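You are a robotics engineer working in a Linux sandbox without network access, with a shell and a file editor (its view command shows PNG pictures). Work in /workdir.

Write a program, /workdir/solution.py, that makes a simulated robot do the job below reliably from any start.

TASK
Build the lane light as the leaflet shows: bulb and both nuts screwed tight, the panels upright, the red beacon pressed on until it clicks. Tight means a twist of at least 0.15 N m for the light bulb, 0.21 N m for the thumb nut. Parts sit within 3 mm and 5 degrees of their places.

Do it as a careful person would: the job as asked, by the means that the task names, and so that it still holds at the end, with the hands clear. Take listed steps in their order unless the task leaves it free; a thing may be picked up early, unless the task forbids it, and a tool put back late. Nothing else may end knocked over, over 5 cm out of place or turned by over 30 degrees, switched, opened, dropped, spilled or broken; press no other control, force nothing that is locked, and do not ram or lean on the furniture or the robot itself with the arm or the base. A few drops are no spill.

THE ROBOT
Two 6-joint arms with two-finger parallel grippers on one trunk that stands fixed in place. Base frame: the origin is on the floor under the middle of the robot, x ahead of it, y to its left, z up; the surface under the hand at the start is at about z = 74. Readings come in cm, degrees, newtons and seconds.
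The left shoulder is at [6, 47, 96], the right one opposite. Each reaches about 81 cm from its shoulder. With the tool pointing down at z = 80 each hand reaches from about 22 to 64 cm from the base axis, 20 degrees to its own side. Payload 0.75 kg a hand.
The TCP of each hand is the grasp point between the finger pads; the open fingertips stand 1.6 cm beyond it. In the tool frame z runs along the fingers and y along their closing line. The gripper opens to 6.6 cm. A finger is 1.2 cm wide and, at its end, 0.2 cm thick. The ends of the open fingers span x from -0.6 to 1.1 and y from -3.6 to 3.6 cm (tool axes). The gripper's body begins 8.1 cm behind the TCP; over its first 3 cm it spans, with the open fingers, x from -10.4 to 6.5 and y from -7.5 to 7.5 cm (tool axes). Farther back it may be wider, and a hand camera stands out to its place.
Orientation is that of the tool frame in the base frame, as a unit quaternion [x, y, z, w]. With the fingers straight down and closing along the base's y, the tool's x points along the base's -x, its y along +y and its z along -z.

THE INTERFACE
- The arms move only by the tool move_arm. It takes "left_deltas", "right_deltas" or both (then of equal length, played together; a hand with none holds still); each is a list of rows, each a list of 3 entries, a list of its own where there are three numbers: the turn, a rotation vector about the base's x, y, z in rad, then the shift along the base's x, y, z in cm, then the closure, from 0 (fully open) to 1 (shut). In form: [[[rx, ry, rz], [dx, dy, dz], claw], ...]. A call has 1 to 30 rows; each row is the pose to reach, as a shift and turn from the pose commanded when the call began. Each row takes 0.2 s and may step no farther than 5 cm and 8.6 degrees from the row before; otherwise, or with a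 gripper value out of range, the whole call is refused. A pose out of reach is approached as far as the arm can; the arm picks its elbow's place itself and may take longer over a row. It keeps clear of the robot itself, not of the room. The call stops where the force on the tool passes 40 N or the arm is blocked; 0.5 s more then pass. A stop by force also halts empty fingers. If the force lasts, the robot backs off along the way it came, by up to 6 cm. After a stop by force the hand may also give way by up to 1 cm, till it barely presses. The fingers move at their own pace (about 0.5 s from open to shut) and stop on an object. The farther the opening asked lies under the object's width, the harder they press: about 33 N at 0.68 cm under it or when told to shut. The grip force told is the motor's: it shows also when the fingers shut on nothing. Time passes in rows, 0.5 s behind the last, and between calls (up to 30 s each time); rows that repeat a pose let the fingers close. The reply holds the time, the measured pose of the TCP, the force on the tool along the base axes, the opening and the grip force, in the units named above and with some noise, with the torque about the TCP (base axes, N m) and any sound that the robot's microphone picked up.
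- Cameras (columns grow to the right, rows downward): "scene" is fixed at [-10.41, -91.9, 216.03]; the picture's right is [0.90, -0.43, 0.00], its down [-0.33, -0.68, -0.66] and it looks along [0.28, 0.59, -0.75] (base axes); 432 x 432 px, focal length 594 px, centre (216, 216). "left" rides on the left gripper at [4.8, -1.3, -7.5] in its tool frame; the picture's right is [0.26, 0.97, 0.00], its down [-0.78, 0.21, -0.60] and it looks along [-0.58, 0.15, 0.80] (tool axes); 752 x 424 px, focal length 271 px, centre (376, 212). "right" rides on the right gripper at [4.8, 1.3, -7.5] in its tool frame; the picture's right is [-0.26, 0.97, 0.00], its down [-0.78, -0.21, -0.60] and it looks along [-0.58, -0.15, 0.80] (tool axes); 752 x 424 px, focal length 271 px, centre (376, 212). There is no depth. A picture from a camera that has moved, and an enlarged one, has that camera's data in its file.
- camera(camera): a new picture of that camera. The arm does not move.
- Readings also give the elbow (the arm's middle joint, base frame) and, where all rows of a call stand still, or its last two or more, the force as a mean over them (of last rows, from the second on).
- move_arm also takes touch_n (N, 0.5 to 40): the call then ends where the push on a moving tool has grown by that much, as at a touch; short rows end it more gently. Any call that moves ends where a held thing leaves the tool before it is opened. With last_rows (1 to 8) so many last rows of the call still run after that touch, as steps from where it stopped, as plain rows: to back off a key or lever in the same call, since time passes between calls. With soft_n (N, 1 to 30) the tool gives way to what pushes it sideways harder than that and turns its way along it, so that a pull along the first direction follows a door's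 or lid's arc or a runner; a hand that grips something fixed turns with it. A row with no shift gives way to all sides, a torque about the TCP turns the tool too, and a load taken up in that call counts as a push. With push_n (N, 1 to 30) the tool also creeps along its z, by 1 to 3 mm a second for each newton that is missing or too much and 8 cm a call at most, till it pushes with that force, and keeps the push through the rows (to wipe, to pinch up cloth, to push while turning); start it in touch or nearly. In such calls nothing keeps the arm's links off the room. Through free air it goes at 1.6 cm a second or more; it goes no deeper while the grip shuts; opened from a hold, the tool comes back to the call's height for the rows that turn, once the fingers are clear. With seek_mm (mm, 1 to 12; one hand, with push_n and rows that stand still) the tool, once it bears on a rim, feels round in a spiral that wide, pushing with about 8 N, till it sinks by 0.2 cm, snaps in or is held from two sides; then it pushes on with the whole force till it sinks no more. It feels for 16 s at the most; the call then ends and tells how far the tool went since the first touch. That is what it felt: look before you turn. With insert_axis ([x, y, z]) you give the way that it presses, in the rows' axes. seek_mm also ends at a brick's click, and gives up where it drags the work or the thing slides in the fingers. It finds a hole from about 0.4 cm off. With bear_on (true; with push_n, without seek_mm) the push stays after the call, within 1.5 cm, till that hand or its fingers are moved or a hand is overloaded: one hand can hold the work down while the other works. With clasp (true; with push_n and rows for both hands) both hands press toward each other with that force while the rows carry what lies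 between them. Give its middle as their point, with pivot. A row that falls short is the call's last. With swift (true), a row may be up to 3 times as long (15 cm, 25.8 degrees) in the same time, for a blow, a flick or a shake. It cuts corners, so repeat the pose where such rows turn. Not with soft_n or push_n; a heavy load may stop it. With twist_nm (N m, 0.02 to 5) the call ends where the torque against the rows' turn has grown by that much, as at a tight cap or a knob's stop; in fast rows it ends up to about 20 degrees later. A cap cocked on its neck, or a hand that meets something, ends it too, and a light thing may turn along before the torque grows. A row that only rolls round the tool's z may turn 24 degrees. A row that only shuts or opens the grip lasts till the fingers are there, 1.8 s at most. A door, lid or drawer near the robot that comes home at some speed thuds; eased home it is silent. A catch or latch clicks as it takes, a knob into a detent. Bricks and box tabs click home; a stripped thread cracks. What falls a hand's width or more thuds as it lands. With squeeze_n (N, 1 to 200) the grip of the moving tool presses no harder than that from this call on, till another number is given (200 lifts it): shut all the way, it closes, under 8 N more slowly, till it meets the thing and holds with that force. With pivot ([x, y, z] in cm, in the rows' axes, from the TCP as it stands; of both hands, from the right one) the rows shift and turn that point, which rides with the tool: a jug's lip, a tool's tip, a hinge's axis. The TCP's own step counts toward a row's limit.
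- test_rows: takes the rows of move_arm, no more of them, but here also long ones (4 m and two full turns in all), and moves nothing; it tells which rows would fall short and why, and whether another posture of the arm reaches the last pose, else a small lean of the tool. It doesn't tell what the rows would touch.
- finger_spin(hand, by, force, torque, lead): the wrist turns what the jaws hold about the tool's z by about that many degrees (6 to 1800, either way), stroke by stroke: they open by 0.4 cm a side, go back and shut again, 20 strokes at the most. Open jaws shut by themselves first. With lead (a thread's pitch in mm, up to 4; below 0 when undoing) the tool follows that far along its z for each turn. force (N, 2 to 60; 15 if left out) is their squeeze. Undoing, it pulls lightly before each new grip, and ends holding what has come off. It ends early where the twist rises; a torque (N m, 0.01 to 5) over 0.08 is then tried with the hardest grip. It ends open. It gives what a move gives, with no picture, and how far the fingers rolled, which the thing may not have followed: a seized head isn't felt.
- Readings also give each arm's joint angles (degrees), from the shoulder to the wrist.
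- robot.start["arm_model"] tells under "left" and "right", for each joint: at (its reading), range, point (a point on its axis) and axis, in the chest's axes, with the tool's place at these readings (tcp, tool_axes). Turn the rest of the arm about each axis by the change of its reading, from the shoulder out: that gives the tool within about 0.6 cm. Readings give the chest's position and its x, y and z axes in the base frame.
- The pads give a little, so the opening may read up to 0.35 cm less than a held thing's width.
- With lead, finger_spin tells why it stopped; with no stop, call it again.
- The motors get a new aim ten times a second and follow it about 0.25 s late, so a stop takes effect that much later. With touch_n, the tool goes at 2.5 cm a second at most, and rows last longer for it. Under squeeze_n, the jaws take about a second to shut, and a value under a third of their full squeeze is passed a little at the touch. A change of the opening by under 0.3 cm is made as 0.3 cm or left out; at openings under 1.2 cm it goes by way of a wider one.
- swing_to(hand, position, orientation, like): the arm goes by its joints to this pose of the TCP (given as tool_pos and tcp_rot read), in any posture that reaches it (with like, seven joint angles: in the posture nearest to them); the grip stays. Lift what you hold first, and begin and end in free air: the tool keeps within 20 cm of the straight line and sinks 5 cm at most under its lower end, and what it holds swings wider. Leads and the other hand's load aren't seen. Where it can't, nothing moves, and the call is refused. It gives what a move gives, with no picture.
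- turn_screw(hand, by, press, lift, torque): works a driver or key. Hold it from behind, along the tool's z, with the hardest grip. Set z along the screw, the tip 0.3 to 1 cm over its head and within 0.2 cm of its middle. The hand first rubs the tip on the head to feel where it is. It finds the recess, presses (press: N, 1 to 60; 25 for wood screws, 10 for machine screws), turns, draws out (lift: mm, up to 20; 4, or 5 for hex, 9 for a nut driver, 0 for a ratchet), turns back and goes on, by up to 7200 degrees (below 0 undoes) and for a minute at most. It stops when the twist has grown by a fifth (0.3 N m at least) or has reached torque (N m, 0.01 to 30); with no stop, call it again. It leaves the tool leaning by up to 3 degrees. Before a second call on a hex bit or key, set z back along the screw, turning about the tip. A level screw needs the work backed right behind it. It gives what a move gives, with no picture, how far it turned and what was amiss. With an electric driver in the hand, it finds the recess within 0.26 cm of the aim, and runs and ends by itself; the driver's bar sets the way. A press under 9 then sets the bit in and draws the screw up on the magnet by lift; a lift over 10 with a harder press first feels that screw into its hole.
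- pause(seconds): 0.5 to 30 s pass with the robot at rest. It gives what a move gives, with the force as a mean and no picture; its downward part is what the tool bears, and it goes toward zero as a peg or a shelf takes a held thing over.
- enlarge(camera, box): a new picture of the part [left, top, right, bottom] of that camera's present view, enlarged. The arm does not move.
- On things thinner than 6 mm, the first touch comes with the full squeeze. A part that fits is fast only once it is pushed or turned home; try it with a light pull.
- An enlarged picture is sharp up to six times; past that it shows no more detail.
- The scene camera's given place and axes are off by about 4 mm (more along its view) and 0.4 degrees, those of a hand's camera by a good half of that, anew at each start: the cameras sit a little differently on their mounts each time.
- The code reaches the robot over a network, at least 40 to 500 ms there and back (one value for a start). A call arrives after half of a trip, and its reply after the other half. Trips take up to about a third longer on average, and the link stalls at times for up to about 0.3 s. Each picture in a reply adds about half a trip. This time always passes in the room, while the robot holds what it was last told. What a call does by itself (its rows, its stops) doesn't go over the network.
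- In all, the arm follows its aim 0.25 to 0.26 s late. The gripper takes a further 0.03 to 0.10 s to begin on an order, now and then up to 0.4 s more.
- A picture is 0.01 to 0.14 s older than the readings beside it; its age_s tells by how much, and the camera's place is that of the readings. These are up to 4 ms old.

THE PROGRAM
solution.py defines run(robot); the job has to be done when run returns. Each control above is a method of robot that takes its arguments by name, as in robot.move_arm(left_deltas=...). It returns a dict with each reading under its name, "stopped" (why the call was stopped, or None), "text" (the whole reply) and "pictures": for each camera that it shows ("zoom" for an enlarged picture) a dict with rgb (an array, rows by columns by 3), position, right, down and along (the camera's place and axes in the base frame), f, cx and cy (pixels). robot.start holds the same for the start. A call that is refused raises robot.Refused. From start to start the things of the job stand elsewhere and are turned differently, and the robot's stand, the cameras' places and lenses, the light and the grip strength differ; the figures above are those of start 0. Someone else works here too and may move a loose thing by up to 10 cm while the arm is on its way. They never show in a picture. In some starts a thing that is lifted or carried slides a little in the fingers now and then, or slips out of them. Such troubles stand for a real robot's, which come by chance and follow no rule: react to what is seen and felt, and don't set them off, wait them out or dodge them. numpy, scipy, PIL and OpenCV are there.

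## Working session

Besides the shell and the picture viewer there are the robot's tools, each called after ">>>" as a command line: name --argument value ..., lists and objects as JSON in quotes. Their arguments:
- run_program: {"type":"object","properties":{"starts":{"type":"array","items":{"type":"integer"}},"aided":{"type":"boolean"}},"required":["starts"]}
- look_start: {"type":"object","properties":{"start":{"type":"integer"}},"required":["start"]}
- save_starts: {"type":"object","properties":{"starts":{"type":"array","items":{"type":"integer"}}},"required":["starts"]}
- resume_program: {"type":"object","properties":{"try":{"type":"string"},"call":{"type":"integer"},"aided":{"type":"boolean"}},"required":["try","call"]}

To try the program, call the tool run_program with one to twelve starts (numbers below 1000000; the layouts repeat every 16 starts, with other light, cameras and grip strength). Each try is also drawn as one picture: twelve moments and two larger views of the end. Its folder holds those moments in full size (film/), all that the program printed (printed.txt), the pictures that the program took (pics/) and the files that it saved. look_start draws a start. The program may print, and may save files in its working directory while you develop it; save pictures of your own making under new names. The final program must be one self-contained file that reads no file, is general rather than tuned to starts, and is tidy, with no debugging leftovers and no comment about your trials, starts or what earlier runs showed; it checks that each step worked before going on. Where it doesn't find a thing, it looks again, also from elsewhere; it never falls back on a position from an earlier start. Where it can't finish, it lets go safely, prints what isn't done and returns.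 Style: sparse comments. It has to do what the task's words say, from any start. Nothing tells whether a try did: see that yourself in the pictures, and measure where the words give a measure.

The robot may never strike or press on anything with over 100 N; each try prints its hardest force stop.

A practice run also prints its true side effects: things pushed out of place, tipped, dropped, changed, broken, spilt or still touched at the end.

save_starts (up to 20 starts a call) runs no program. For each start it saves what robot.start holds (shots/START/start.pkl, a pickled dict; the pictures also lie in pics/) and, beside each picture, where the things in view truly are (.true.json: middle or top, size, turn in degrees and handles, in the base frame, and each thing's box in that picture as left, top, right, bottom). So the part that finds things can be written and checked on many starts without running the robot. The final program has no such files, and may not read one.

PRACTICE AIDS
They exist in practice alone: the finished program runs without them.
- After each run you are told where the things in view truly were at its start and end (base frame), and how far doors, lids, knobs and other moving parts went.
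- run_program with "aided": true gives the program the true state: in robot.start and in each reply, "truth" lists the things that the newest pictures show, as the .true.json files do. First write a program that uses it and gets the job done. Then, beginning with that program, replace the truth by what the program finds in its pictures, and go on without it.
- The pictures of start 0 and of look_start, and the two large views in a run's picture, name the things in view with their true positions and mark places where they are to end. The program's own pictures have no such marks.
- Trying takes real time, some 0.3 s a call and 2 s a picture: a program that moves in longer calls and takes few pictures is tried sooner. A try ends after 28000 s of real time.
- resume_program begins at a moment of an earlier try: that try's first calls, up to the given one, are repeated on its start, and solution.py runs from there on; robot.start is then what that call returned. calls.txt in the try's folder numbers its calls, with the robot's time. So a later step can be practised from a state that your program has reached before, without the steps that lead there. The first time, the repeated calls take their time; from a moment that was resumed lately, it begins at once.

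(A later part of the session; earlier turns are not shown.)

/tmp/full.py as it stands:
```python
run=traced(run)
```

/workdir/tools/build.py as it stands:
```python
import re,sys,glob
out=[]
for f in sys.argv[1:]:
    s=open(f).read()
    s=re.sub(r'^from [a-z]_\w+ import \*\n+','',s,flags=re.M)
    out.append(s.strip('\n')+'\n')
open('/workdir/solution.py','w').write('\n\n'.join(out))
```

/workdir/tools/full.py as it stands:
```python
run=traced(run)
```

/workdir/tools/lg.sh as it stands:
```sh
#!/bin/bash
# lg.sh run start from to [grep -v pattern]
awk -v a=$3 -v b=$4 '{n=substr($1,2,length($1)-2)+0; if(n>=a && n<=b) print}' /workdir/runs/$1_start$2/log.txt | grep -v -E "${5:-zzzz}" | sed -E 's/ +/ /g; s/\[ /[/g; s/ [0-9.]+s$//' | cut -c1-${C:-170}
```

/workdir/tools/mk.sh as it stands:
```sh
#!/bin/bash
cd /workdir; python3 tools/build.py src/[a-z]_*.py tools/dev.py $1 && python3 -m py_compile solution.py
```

>>> run_program --starts '[80,81,82,83,84,85,86,87,88,89,90,91]'

```text
start 80: the program ran to its end; ended at 1689 s after 822 calls; force stops 0; side effects: none; picture: runs/040_start80/film.png
truly, at the start (base frame, cm): side panel middle [34.2, 38.7, 79.9], turned -53.0 degrees; number panel middle [41.4, 44.1, 79.9], turned -53.0 degrees; side panel middle [37.8, 41.4, 79.9], turned -53.0 degrees; number panel middle [45.0, 46.8, 79.9], turned -53.0 degrees; lamp roof middle [56.2, -8.2, 75.2], turned 134.0 degrees; light bulb middle [58.8, 18.1, 75.9], turned -13.0 degrees; thumb nut middle [39.4, -7.3, 74.7], turned 132.0 degrees; thumb nut middle [32.7, 27.3, 74.7], turned 72.0 degrees; red beacon middle [47.1, -25.9, 76.4], turned 114.0 degrees; bulb holder middle [33.0, 0.0, 75.0], turned -90.0 degrees; panel rack middle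 [39.8, 42.9, 75.0], turned -53.0 degrees
truly, at the end (base frame, cm): side panel middle [46.1, 10.6, 82.4], turned 0.0 degrees; number panel middle [40.8, 18.9, 82.4], turned -90.0 degrees; lamp roof middle [46.1, 18.9, 89.2], turned -90.0 degrees; thumb nut middle [51.5, 10.5, 89.3], turned 144.0 degrees; thumb nut middle [40.5, 27.5, 89.3], turned 174.0 degrees; red beacon middle [46.1, 18.9, 91.1], turned -171.0 degrees; panel rack middle [39.8, 42.9, 75.0], turned -53.0 degrees
setback: the beacon is not where it was
The lane light is built.

start 81: the program ran to its end; ended at 3204 s after 1183 calls; force stops 2, the hardest at 44 N; side effects: none; picture: runs/040_start81/film.png
truly, at the start (base frame, cm): side panel middle [51.3, 37.1, 79.9], turned -75.0 degrees; number panel middle [60.0, 39.5, 79.9], turned -75.0 degrees; side panel middle [55.6, 38.3, 79.9], turned -75.0 degrees; number panel middle [64.3, 40.7, 79.9], turned -75.0 degrees; lamp roof middle [65.1, -14.9, 75.2], turned -35.0 degrees; light bulb middle [61.9, 20.7, 75.9], turned -65.0 degrees; thumb nut middle [34.3, 12.4, 74.7], turned 171.0 degrees; thumb nut middle [41.1, 3.8, 74.7], turned -94.0 degrees; red beacon middle [46.7, -16.5, 76.4], turned -39.0 degrees; bulb holder middle [38.0, -5.0, 75.0], turned -90.0 degrees; panel rack middle [58.0, 39.0, 75.0], turned -75.0 degrees
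truly, at the end (base frame, cm): side panel middle [51.1, 5.6, 82.4], turned 0.0 degrees; number panel middle [45.7, 14.0, 82.5], turned -90.0 degrees; lamp roof middle [51.1, 13.9, 89.2], turned 90.0 degrees; thumb nut middle [45.5, 22.5, 89.3], turned -141.0 degrees; thumb nut middle [56.5, 5.5, 89.3], turned -142.0 degrees; red beacon middle [47.6, -16.1, 76.4], turned -43.0 degrees; panel rack middle [58.0, 39.0, 75.0], turned -75.0 degrees; bulb holder middle [38.0, -5.0, 75.0], turned -90.0 degrees
setback: the roof did not get to its place
setback: the beacon is not where it was
setback: the right hand met something
setback: the right hand met something
setback: the roof is not where it was
setback: the beacon is not where it was
setback: the beacon is not where it was
setback: the beacon is not where it was
setback: the beacon is not where it was
setback: the beacon is not where it was
setback: the beacon is not where it was
setback: the beacon is not where it was
Not done: beacon

start 82: the program ran to its end; ended at 1920 s after 1007 calls; force stops 0; side effects: none; picture: runs/040_start82/film.png
truly, at the start (base frame, cm): side panel middle [53.4, 29.4, 79.9], turned -55.0 degrees; number panel middle [60.8, 34.6, 79.9], turned -55.0 degrees; side panel middle [57.1, 32.0, 79.9], turned -55.0 degrees; number panel middle [64.4, 37.2, 79.9], turned -55.0 degrees; lamp roof middle [53.9, -19.7, 75.2], turned 178.0 degrees; light bulb middle [30.2, -3.7, 75.9], turned -150.0 degrees; thumb nut middle [38.4, 1.2, 74.7], turned -171.0 degrees; thumb nut middle [32.5, -20.1, 74.7], turned -26.0 degrees; red beacon middle [50.6, -36.2, 76.4], turned -171.0 degrees; bulb holder middle [38.0, -10.0, 75.0], turned -90.0 degrees
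truly, at the end (base frame, cm): side panel middle [51.0, 17.3, 82.4], turned 0.0 degrees; number panel middle [45.7, 9.0, 82.4], turned -90.0 degrees; side panel middle [51.1, 0.7, 82.5], turned 0.0 degrees; lamp roof middle [51.1, 9.0, 89.2], turned -90.0 degrees; thumb nut middle [45.5, 17.5, 89.3], turned -34.0 degrees; thumb nut middle [56.5, 0.5, 89.3], turned -112.0 degrees; red beacon middle [51.1, 9.0, 91.1], turned -51.0 degrees; panel rack middle [59.1, 33.4, 75.0], turned -55.0 degrees; bulb holder middle [38.0, -10.0, 75.0], turned -90.0 degrees
setback: the number panel does not sit right
The lane light is built.

start 83: the program ran to its end; ended at 1708 s after 870 calls; force stops 0; side effects: none; picture: runs/040_start83/film.png
truly, at the start (base frame, cm): side panel middle [46.9, 25.7, 79.9], turned -113.0 degrees; number panel middle [55.2, 22.2, 79.9], turned -113.0 degrees; side panel middle [51.1, 23.9, 79.9], turned -113.0 degrees; number panel middle [59.4, 20.4, 79.9], turned -113.0 degrees; lamp roof middle [65.7, -32.9, 75.2], turned 90.0 degrees; light bulb middle [31.5, 1.1, 75.9], turned -161.0 degrees; thumb nut middle [35.0, -12.4, 74.7], turned 23.0 degrees; thumb nut middle [51.7, -39.4, 74.7], turned 82.0 degrees; red beacon middle [35.6, -34.9, 76.4], turned 12.0 degrees; bulb holder middle [33.0, -25.0, 75.0], turned -90.0 degrees; panel rack middle [53.4, 22.9, 75.0], turned -113.0 degrees
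truly, at the end (base frame, cm): side panel middle [46.1, -14.3, 82.4], turned -180.0 degrees; number panel middle [40.7, -6.0, 82.4], turned -90.0 degrees; lamp roof middle [46.1, -6.0, 89.2], turned 90.0 degrees; thumb nut middle [40.5, 2.5, 89.3], turned 46.0 degrees; thumb nut middle [51.5, -14.5, 89.3], turned 67.0 degrees; red beacon middle [46.1, -6.0, 91.1], turned -19.0 degrees; bulb holder middle [33.0, -25.0, 75.0], turned -90.0 degrees; panel rack middle [53.4, 22.9, 75.0], turned -113.0 degrees
setback: the side panel is not where it was
setback: the side panel is not where it was
The lane light is built.

start 84: the program ran to its end; ended at 1478 s after 798 calls; force stops 0; side effects: light nut0 on the floor; picture: runs/040_start84/film.png
truly, at the start (base frame, cm): side panel middle [37.2, 34.1, 79.9], turned -90.0 degrees; number panel middle [46.2, 34.0, 79.9], turned -90.0 degrees; side panel middle [41.7, 34.1, 79.9], turned -90.0 degrees; number panel middle [50.7, 34.0, 79.9], turned -90.0 degrees; lamp roof middle [51.6, -18.8, 75.2], turned -130.0 degrees; light bulb middle [30.1, 8.1, 75.9], turned -173.0 degrees; thumb nut middle [28.6, -2.0, 74.7], turned -127.0 degrees; thumb nut middle [42.7, -38.4, 74.7], turned -152.0 degrees; red beacon middle [30.6, -25.4, 76.4], turned -10.0 degrees; bulb holder middle [33.0, -10.0, 75.0], turned -90.0 degrees; panel rack middle [44.2, 34.1, 75.0], turned -90.0 degrees
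truly, at the end (base frame, cm): side panel middle [46.0, 17.2, 82.4], turned 0.0 degrees; side panel middle [46.1, 0.7, 82.5], turned 0.0 degrees; number panel middle [40.6, 9.1, 82.4], turned -90.0 degrees; lamp roof middle [46.0, 9.1, 89.2], turned -90.0 degrees; thumb nut middle [24.4, 10.2, 0.7], turned -117.0 degrees; thumb nut middle [51.5, 0.5, 89.3], turned -32.0 degrees; red beacon middle [30.6, -25.4, 76.4], turned -10.0 degrees; panel rack middle [44.2, 34.1, 75.0], turned -90.0 degrees; bulb holder middle [33.0, -10.0, 75.0], turned -90.0 degrees
setback: the thumb nut slipped out of the fingers
setback: did not find the thumb nut
setback: did not find the thumb nut
setback: did not find the thumb nut
setback: did not find the thumb nut
setback: did not find the thumb nut
setback: did not find the thumb nut
Not done: thumb nut, beacon

start 85: the program ran to its end; ended at 1941 s after 967 calls; force stops 0; side effects: none; picture: runs/040_start85/film.png
truly, at the start (base frame, cm): side panel middle [36.8, 36.5, 79.9], turned -93.0 degrees; number panel middle [45.8, 36.1, 79.9], turned -93.0 degrees; side panel middle [41.3, 36.3, 79.9], turned -93.0 degrees; number panel middle [50.3, 35.9, 79.9], turned -93.0 degrees; lamp roof middle [64.9, -10.4, 75.2], turned -87.0 degrees; light bulb middle [36.1, 17.9, 75.9], turned 25.0 degrees; thumb nut middle [33.0, 9.3, 74.7], turned -164.0 degrees; thumb nut middle [50.6, -21.4, 74.7], turned -153.0 degrees; red beacon middle [49.5, -3.3, 76.4], turned 88.0 degrees; bulb holder middle [38.0, -5.0, 75.0], turned -90.0 degrees; panel rack middle [43.8, 36.2, 75.0], turned -93.0 degrees
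truly, at the end (base frame, cm): side panel middle [51.1, 5.7, 82.4], turned -180.0 degrees; number panel middle [45.7, 13.9, 82.4], turned -90.0 degrees; lamp roof middle [51.1, 13.9, 89.2], turned -90.0 degrees; thumb nut middle [45.5, 22.5, 89.3], turned -130.0 degrees; thumb nut middle [56.5, 5.5, 89.3], turned -107.0 degrees; red beacon middle [51.1, 13.9, 91.1], turned 148.0 degrees; panel rack middle [43.7, 36.2, 75.0], turned -93.0 degrees
The lane light is built.

start 86: the program ran to its end; ended at 1739 s after 866 calls; force stops 0; side effects: light nut0 on the floor; picture: runs/040_start86/film.png
truly, at the start (base frame, cm): side panel middle [52.6, 39.4, 79.9], turned -73.0 degrees; number panel middle [61.2, 42.1, 79.9], turned -73.0 degrees; side panel middle [56.9, 40.7, 79.9], turned -73.0 degrees; number panel middle [65.5, 43.4, 79.9], turned -73.0 degrees; lamp roof middle [59.5, -7.8, 75.2], turned -164.0 degrees; light bulb middle [59.5, -25.1, 75.9], turned -92.0 degrees; thumb nut middle [43.2, 3.5, 74.7], turned 87.0 degrees; thumb nut middle [43.3, -27.8, 74.7], turned -108.0 degrees; red beacon middle [34.6, -19.5, 76.4], turned 109.0 degrees; bulb holder middle [38.0, -5.0, 75.0], turned -90.0 degrees
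truly, at the end (base frame, cm): side panel middle [51.0, 5.7, 82.4], turned 0.0 degrees; number panel middle [45.6, 14.0, 82.4], turned -90.0 degrees; side panel middle [51.0, 22.3, 82.4], turned 0.0 degrees; lamp roof middle [51.1, 14.0, 89.2], turned -90.0 degrees; thumb nut middle [42.3, 26.6, 1.3], turned -125.0 degrees; thumb nut middle [45.5, 22.5, 89.3], turned 112.0 degrees; red beacon middle [34.6, -19.5, 76.4], turned 109.0 degrees; bulb holder middle [36.9, -6.7, 75.0], turned -76.0 degrees; panel rack middle [59.3, 41.4, 75.0], turned -73.0 degrees
setback: the number panel slipped out of the fingers
setback: the thumb nut slipped out of the fingers
setback: did not find the thumb nut
setback: did not find the thumb nut
setback: the thumb nut is not where it was
setback: did not find the thumb nut
setback: the thumb nut is not where it was
setback: did not find the thumb nut
Not done: thumb nut, beacon

start 87: the program ran to its end; ended at 1950 s after 787 calls; force stops 0; side effects: none; picture: runs/040_start87/film.png
truly, at the start (base frame, cm): side panel middle [36.1, 50.5, 79.9], turned -113.0 degrees; number panel middle [44.4, 46.9, 79.9], turned -113.0 degrees; side panel middle [40.2, 48.7, 79.9], turned -113.0 degrees; number panel middle [48.5, 45.2, 79.9], turned -113.0 degrees; lamp roof middle [51.2, -0.7, 75.2], turned 16.0 degrees; light bulb middle [52.3, 24.3, 75.9], turned -123.0 degrees; thumb nut middle [29.7, 28.8, 74.7], turned 26.0 degrees; thumb nut middle [38.9, -25.5, 74.7], turned 83.0 degrees; red beacon middle [50.0, -14.6, 76.4], turned -86.0 degrees; bulb holder middle [28.0, 5.0, 75.0], turned -90.0 degrees; panel rack middle [42.5, 47.7, 75.0], turned -113.0 degrees
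truly, at the end (base frame, cm): number panel middle [35.6, 24.0, 82.4], turned 90.0 degrees; side panel middle [41.0, 15.7, 82.5], turned -180.0 degrees; lamp roof middle [41.0, 24.1, 89.2], turned 90.0 degrees; thumb nut middle [46.5, 15.5, 89.3], turned -11.0 degrees; thumb nut middle [35.5, 32.5, 89.3], turned 109.0 degrees; red beacon middle [41.0, 24.1, 91.1], turned -10.0 degrees; panel rack middle [42.5, 47.7, 75.0], turned -113.0 degrees
The lane light is built.

start 88: the program ran to its end; ended at 1872 s after 858 calls; force stops 0; side effects: none; picture: runs/040_start88/film.png
truly, at the start (base frame, cm): side panel middle [35.8, 38.6, 79.9], turned -105.0 degrees; number panel middle [44.5, 36.2, 79.9], turned -105.0 degrees; side panel middle [40.1, 37.4, 79.9], turned -105.0 degrees; number panel middle [48.8, 35.0, 79.9], turned -105.0 degrees; lamp roof middle [51.5, -14.2, 75.2], turned 88.0 degrees; light bulb middle [38.8, -14.9, 75.9], turned -104.0 degrees; thumb nut middle [35.8, -24.3, 74.7], turned -47.0 degrees; thumb nut middle [32.3, 0.6, 74.7], turned -73.0 degrees; red beacon middle [34.0, -38.6, 76.4], turned -52.0 degrees; bulb holder middle [28.0, -10.0, 75.0], turned -90.0 degrees
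truly, at the end (base frame, cm): side panel middle [40.9, 0.6, 82.4], turned 180.0 degrees; side panel middle [41.0, 17.3, 82.5], turned 0.0 degrees; number panel middle [35.7, 8.9, 82.4], turned -90.0 degrees; lamp roof middle [41.0, 9.1, 89.2], turned 90.0 degrees; thumb nut middle [46.5, 0.5, 89.3], turned -73.0 degrees; thumb nut middle [35.5, 17.5, 89.3], turned -89.0 degrees; red beacon middle [41.0, 9.1, 91.1], turned 87.0 degrees; panel rack middle [42.5, 36.7, 75.0], turned -105.0 degrees; bulb holder middle [28.0, -10.0, 75.0], turned -90.0 degrees
The lane light is built.

start 89: the program ran to its end; ended at 1850 s after 936 calls; force stops 0; side effects: none; picture: runs/040_start89/film.png
truly, at the start (base frame, cm): side panel middle [43.6, 42.3, 79.9], turned -121.0 degrees; number panel middle [51.3, 37.7, 79.9], turned -121.0 degrees; side panel middle [47.5, 40.0, 79.9], turned -121.0 degrees; number panel middle [55.2, 35.3, 79.9], turned -121.0 degrees; lamp roof middle [53.7, -11.8, 75.2], turned -72.0 degrees; light bulb middle [31.4, -12.5, 75.9], turned -95.0 degrees; thumb nut middle [32.5, -22.8, 74.7], turned -52.0 degrees; thumb nut middle [34.4, 12.1, 74.7], turned -28.0 degrees; red beacon middle [40.0, -19.5, 76.4], turned 97.0 degrees; bulb holder middle [38.0, -5.0, 75.0], turned -90.0 degrees; panel rack middle [49.6, 38.7, 75.0], turned -121.0 degrees
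truly, at the end (base frame, cm): side panel middle [51.0, 5.6, 82.4], turned 0.0 degrees; number panel middle [45.6, 14.1, 82.4], turned 90.0 degrees; lamp roof middle [51.1, 14.0, 89.2], turned -90.0 degrees; thumb nut middle [56.5, 5.5, 89.3], turned -42.0 degrees; thumb nut middle [45.5, 22.5, 89.3], turned 34.0 degrees; red beacon middle [51.1, 14.0, 91.1], turned 112.0 degrees; panel rack middle [49.6, 38.7, 75.0], turned -121.0 degrees
The lane light is built.

start 90: the program ran to its end; ended at 1883 s after 982 calls; force stops 0; side effects: none; picture: runs/040_start90/film.png
truly, at the start (base frame, cm): side panel middle [48.8, 34.4, 79.9], turned -97.0 degrees; number panel middle [57.7, 33.4, 79.9], turned -97.0 degrees; side panel middle [53.2, 33.9, 79.9], turned -97.0 degrees; number panel middle [62.2, 32.8, 79.9], turned -97.0 degrees; lamp roof middle [52.7, -10.3, 75.2], turned -80.0 degrees; light bulb middle [37.8, -19.7, 75.9], turned -178.0 degrees; thumb nut middle [37.4, 7.2, 74.7], turned 4.0 degrees; thumb nut middle [24.9, -8.6, 74.7], turned -74.0 degrees; red beacon middle [56.7, -29.4, 76.4], turned -31.0 degrees; bulb holder middle [33.0, -5.0, 75.0], turned -90.0 degrees; panel rack middle [55.7, 33.6, 75.0], turned -97.0 degrees
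truly, at the end (base frame, cm): side panel middle [46.0, 5.6, 82.4], turned 0.0 degrees; number panel middle [40.6, 14.0, 82.4], turned -90.0 degrees; lamp roof middle [46.1, 14.1, 89.2], turned -90.0 degrees; thumb nut middle [40.5, 22.5, 89.3], turned 77.0 degrees; thumb nut middle [51.5, 5.5, 89.3], turned -14.0 degrees; red beacon middle [46.1, 14.1, 91.1], turned 60.0 degrees; panel rack middle [55.7, 33.6, 75.0], turned -97.0 degrees; bulb holder middle [33.1, -4.9, 75.0], turned -90.0 degrees
setback: the number panel has turned in the fingers
The lane light is built.

start 91: the program ran to its end; ended at 2261 s after 1010 calls; force stops 0; side effects: none; picture: runs/040_start91/film.png
truly, at the start (base frame, cm): side panel middle [42.7, 23.8, 79.9], turned -69.0 degrees; number panel middle [51.1, 27.0, 79.9], turned -69.0 degrees; side panel middle [46.9, 25.4, 79.9], turned -69.0 degrees; number panel middle [55.3, 28.6, 79.9], turned -69.0 degrees; lamp roof middle [59.5, -38.0, 75.2], turned -32.0 degrees; light bulb middle [35.7, -3.1, 75.9], turned 156.0 degrees; thumb nut middle [54.7, -17.2, 74.7], turned -29.0 degrees; thumb nut middle [32.0, -24.2, 74.7], turned 84.0 degrees; red beacon middle [39.7, -28.0, 76.4], turned 179.0 degrees; bulb holder middle [38.0, -20.0, 75.0], turned -90.0 degrees; panel rack middle [49.2, 26.3, 75.0], turned -69.0 degrees
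truly, at the end (base frame, cm): side panel middle [51.1, -9.2, 82.4], turned 180.0 degrees; number panel middle [45.7, -1.1, 82.5], turned -90.0 degrees; lamp roof middle [51.1, -0.9, 89.2], turned 90.0 degrees; thumb nut middle [45.5, 7.5, 89.3], turned -54.0 degrees; thumb nut middle [56.5, -9.5, 89.3], turned 152.0 degrees; red beacon middle [51.1, -0.9, 91.1], turned 119.0 degrees; panel rack middle [49.2, 26.3, 75.0], turned -69.0 degrees; bulb holder middle [38.0, -20.0, 75.0], turned -90.0 degrees
setback: the number panel has turned in the fingers
The lane light is built.
```

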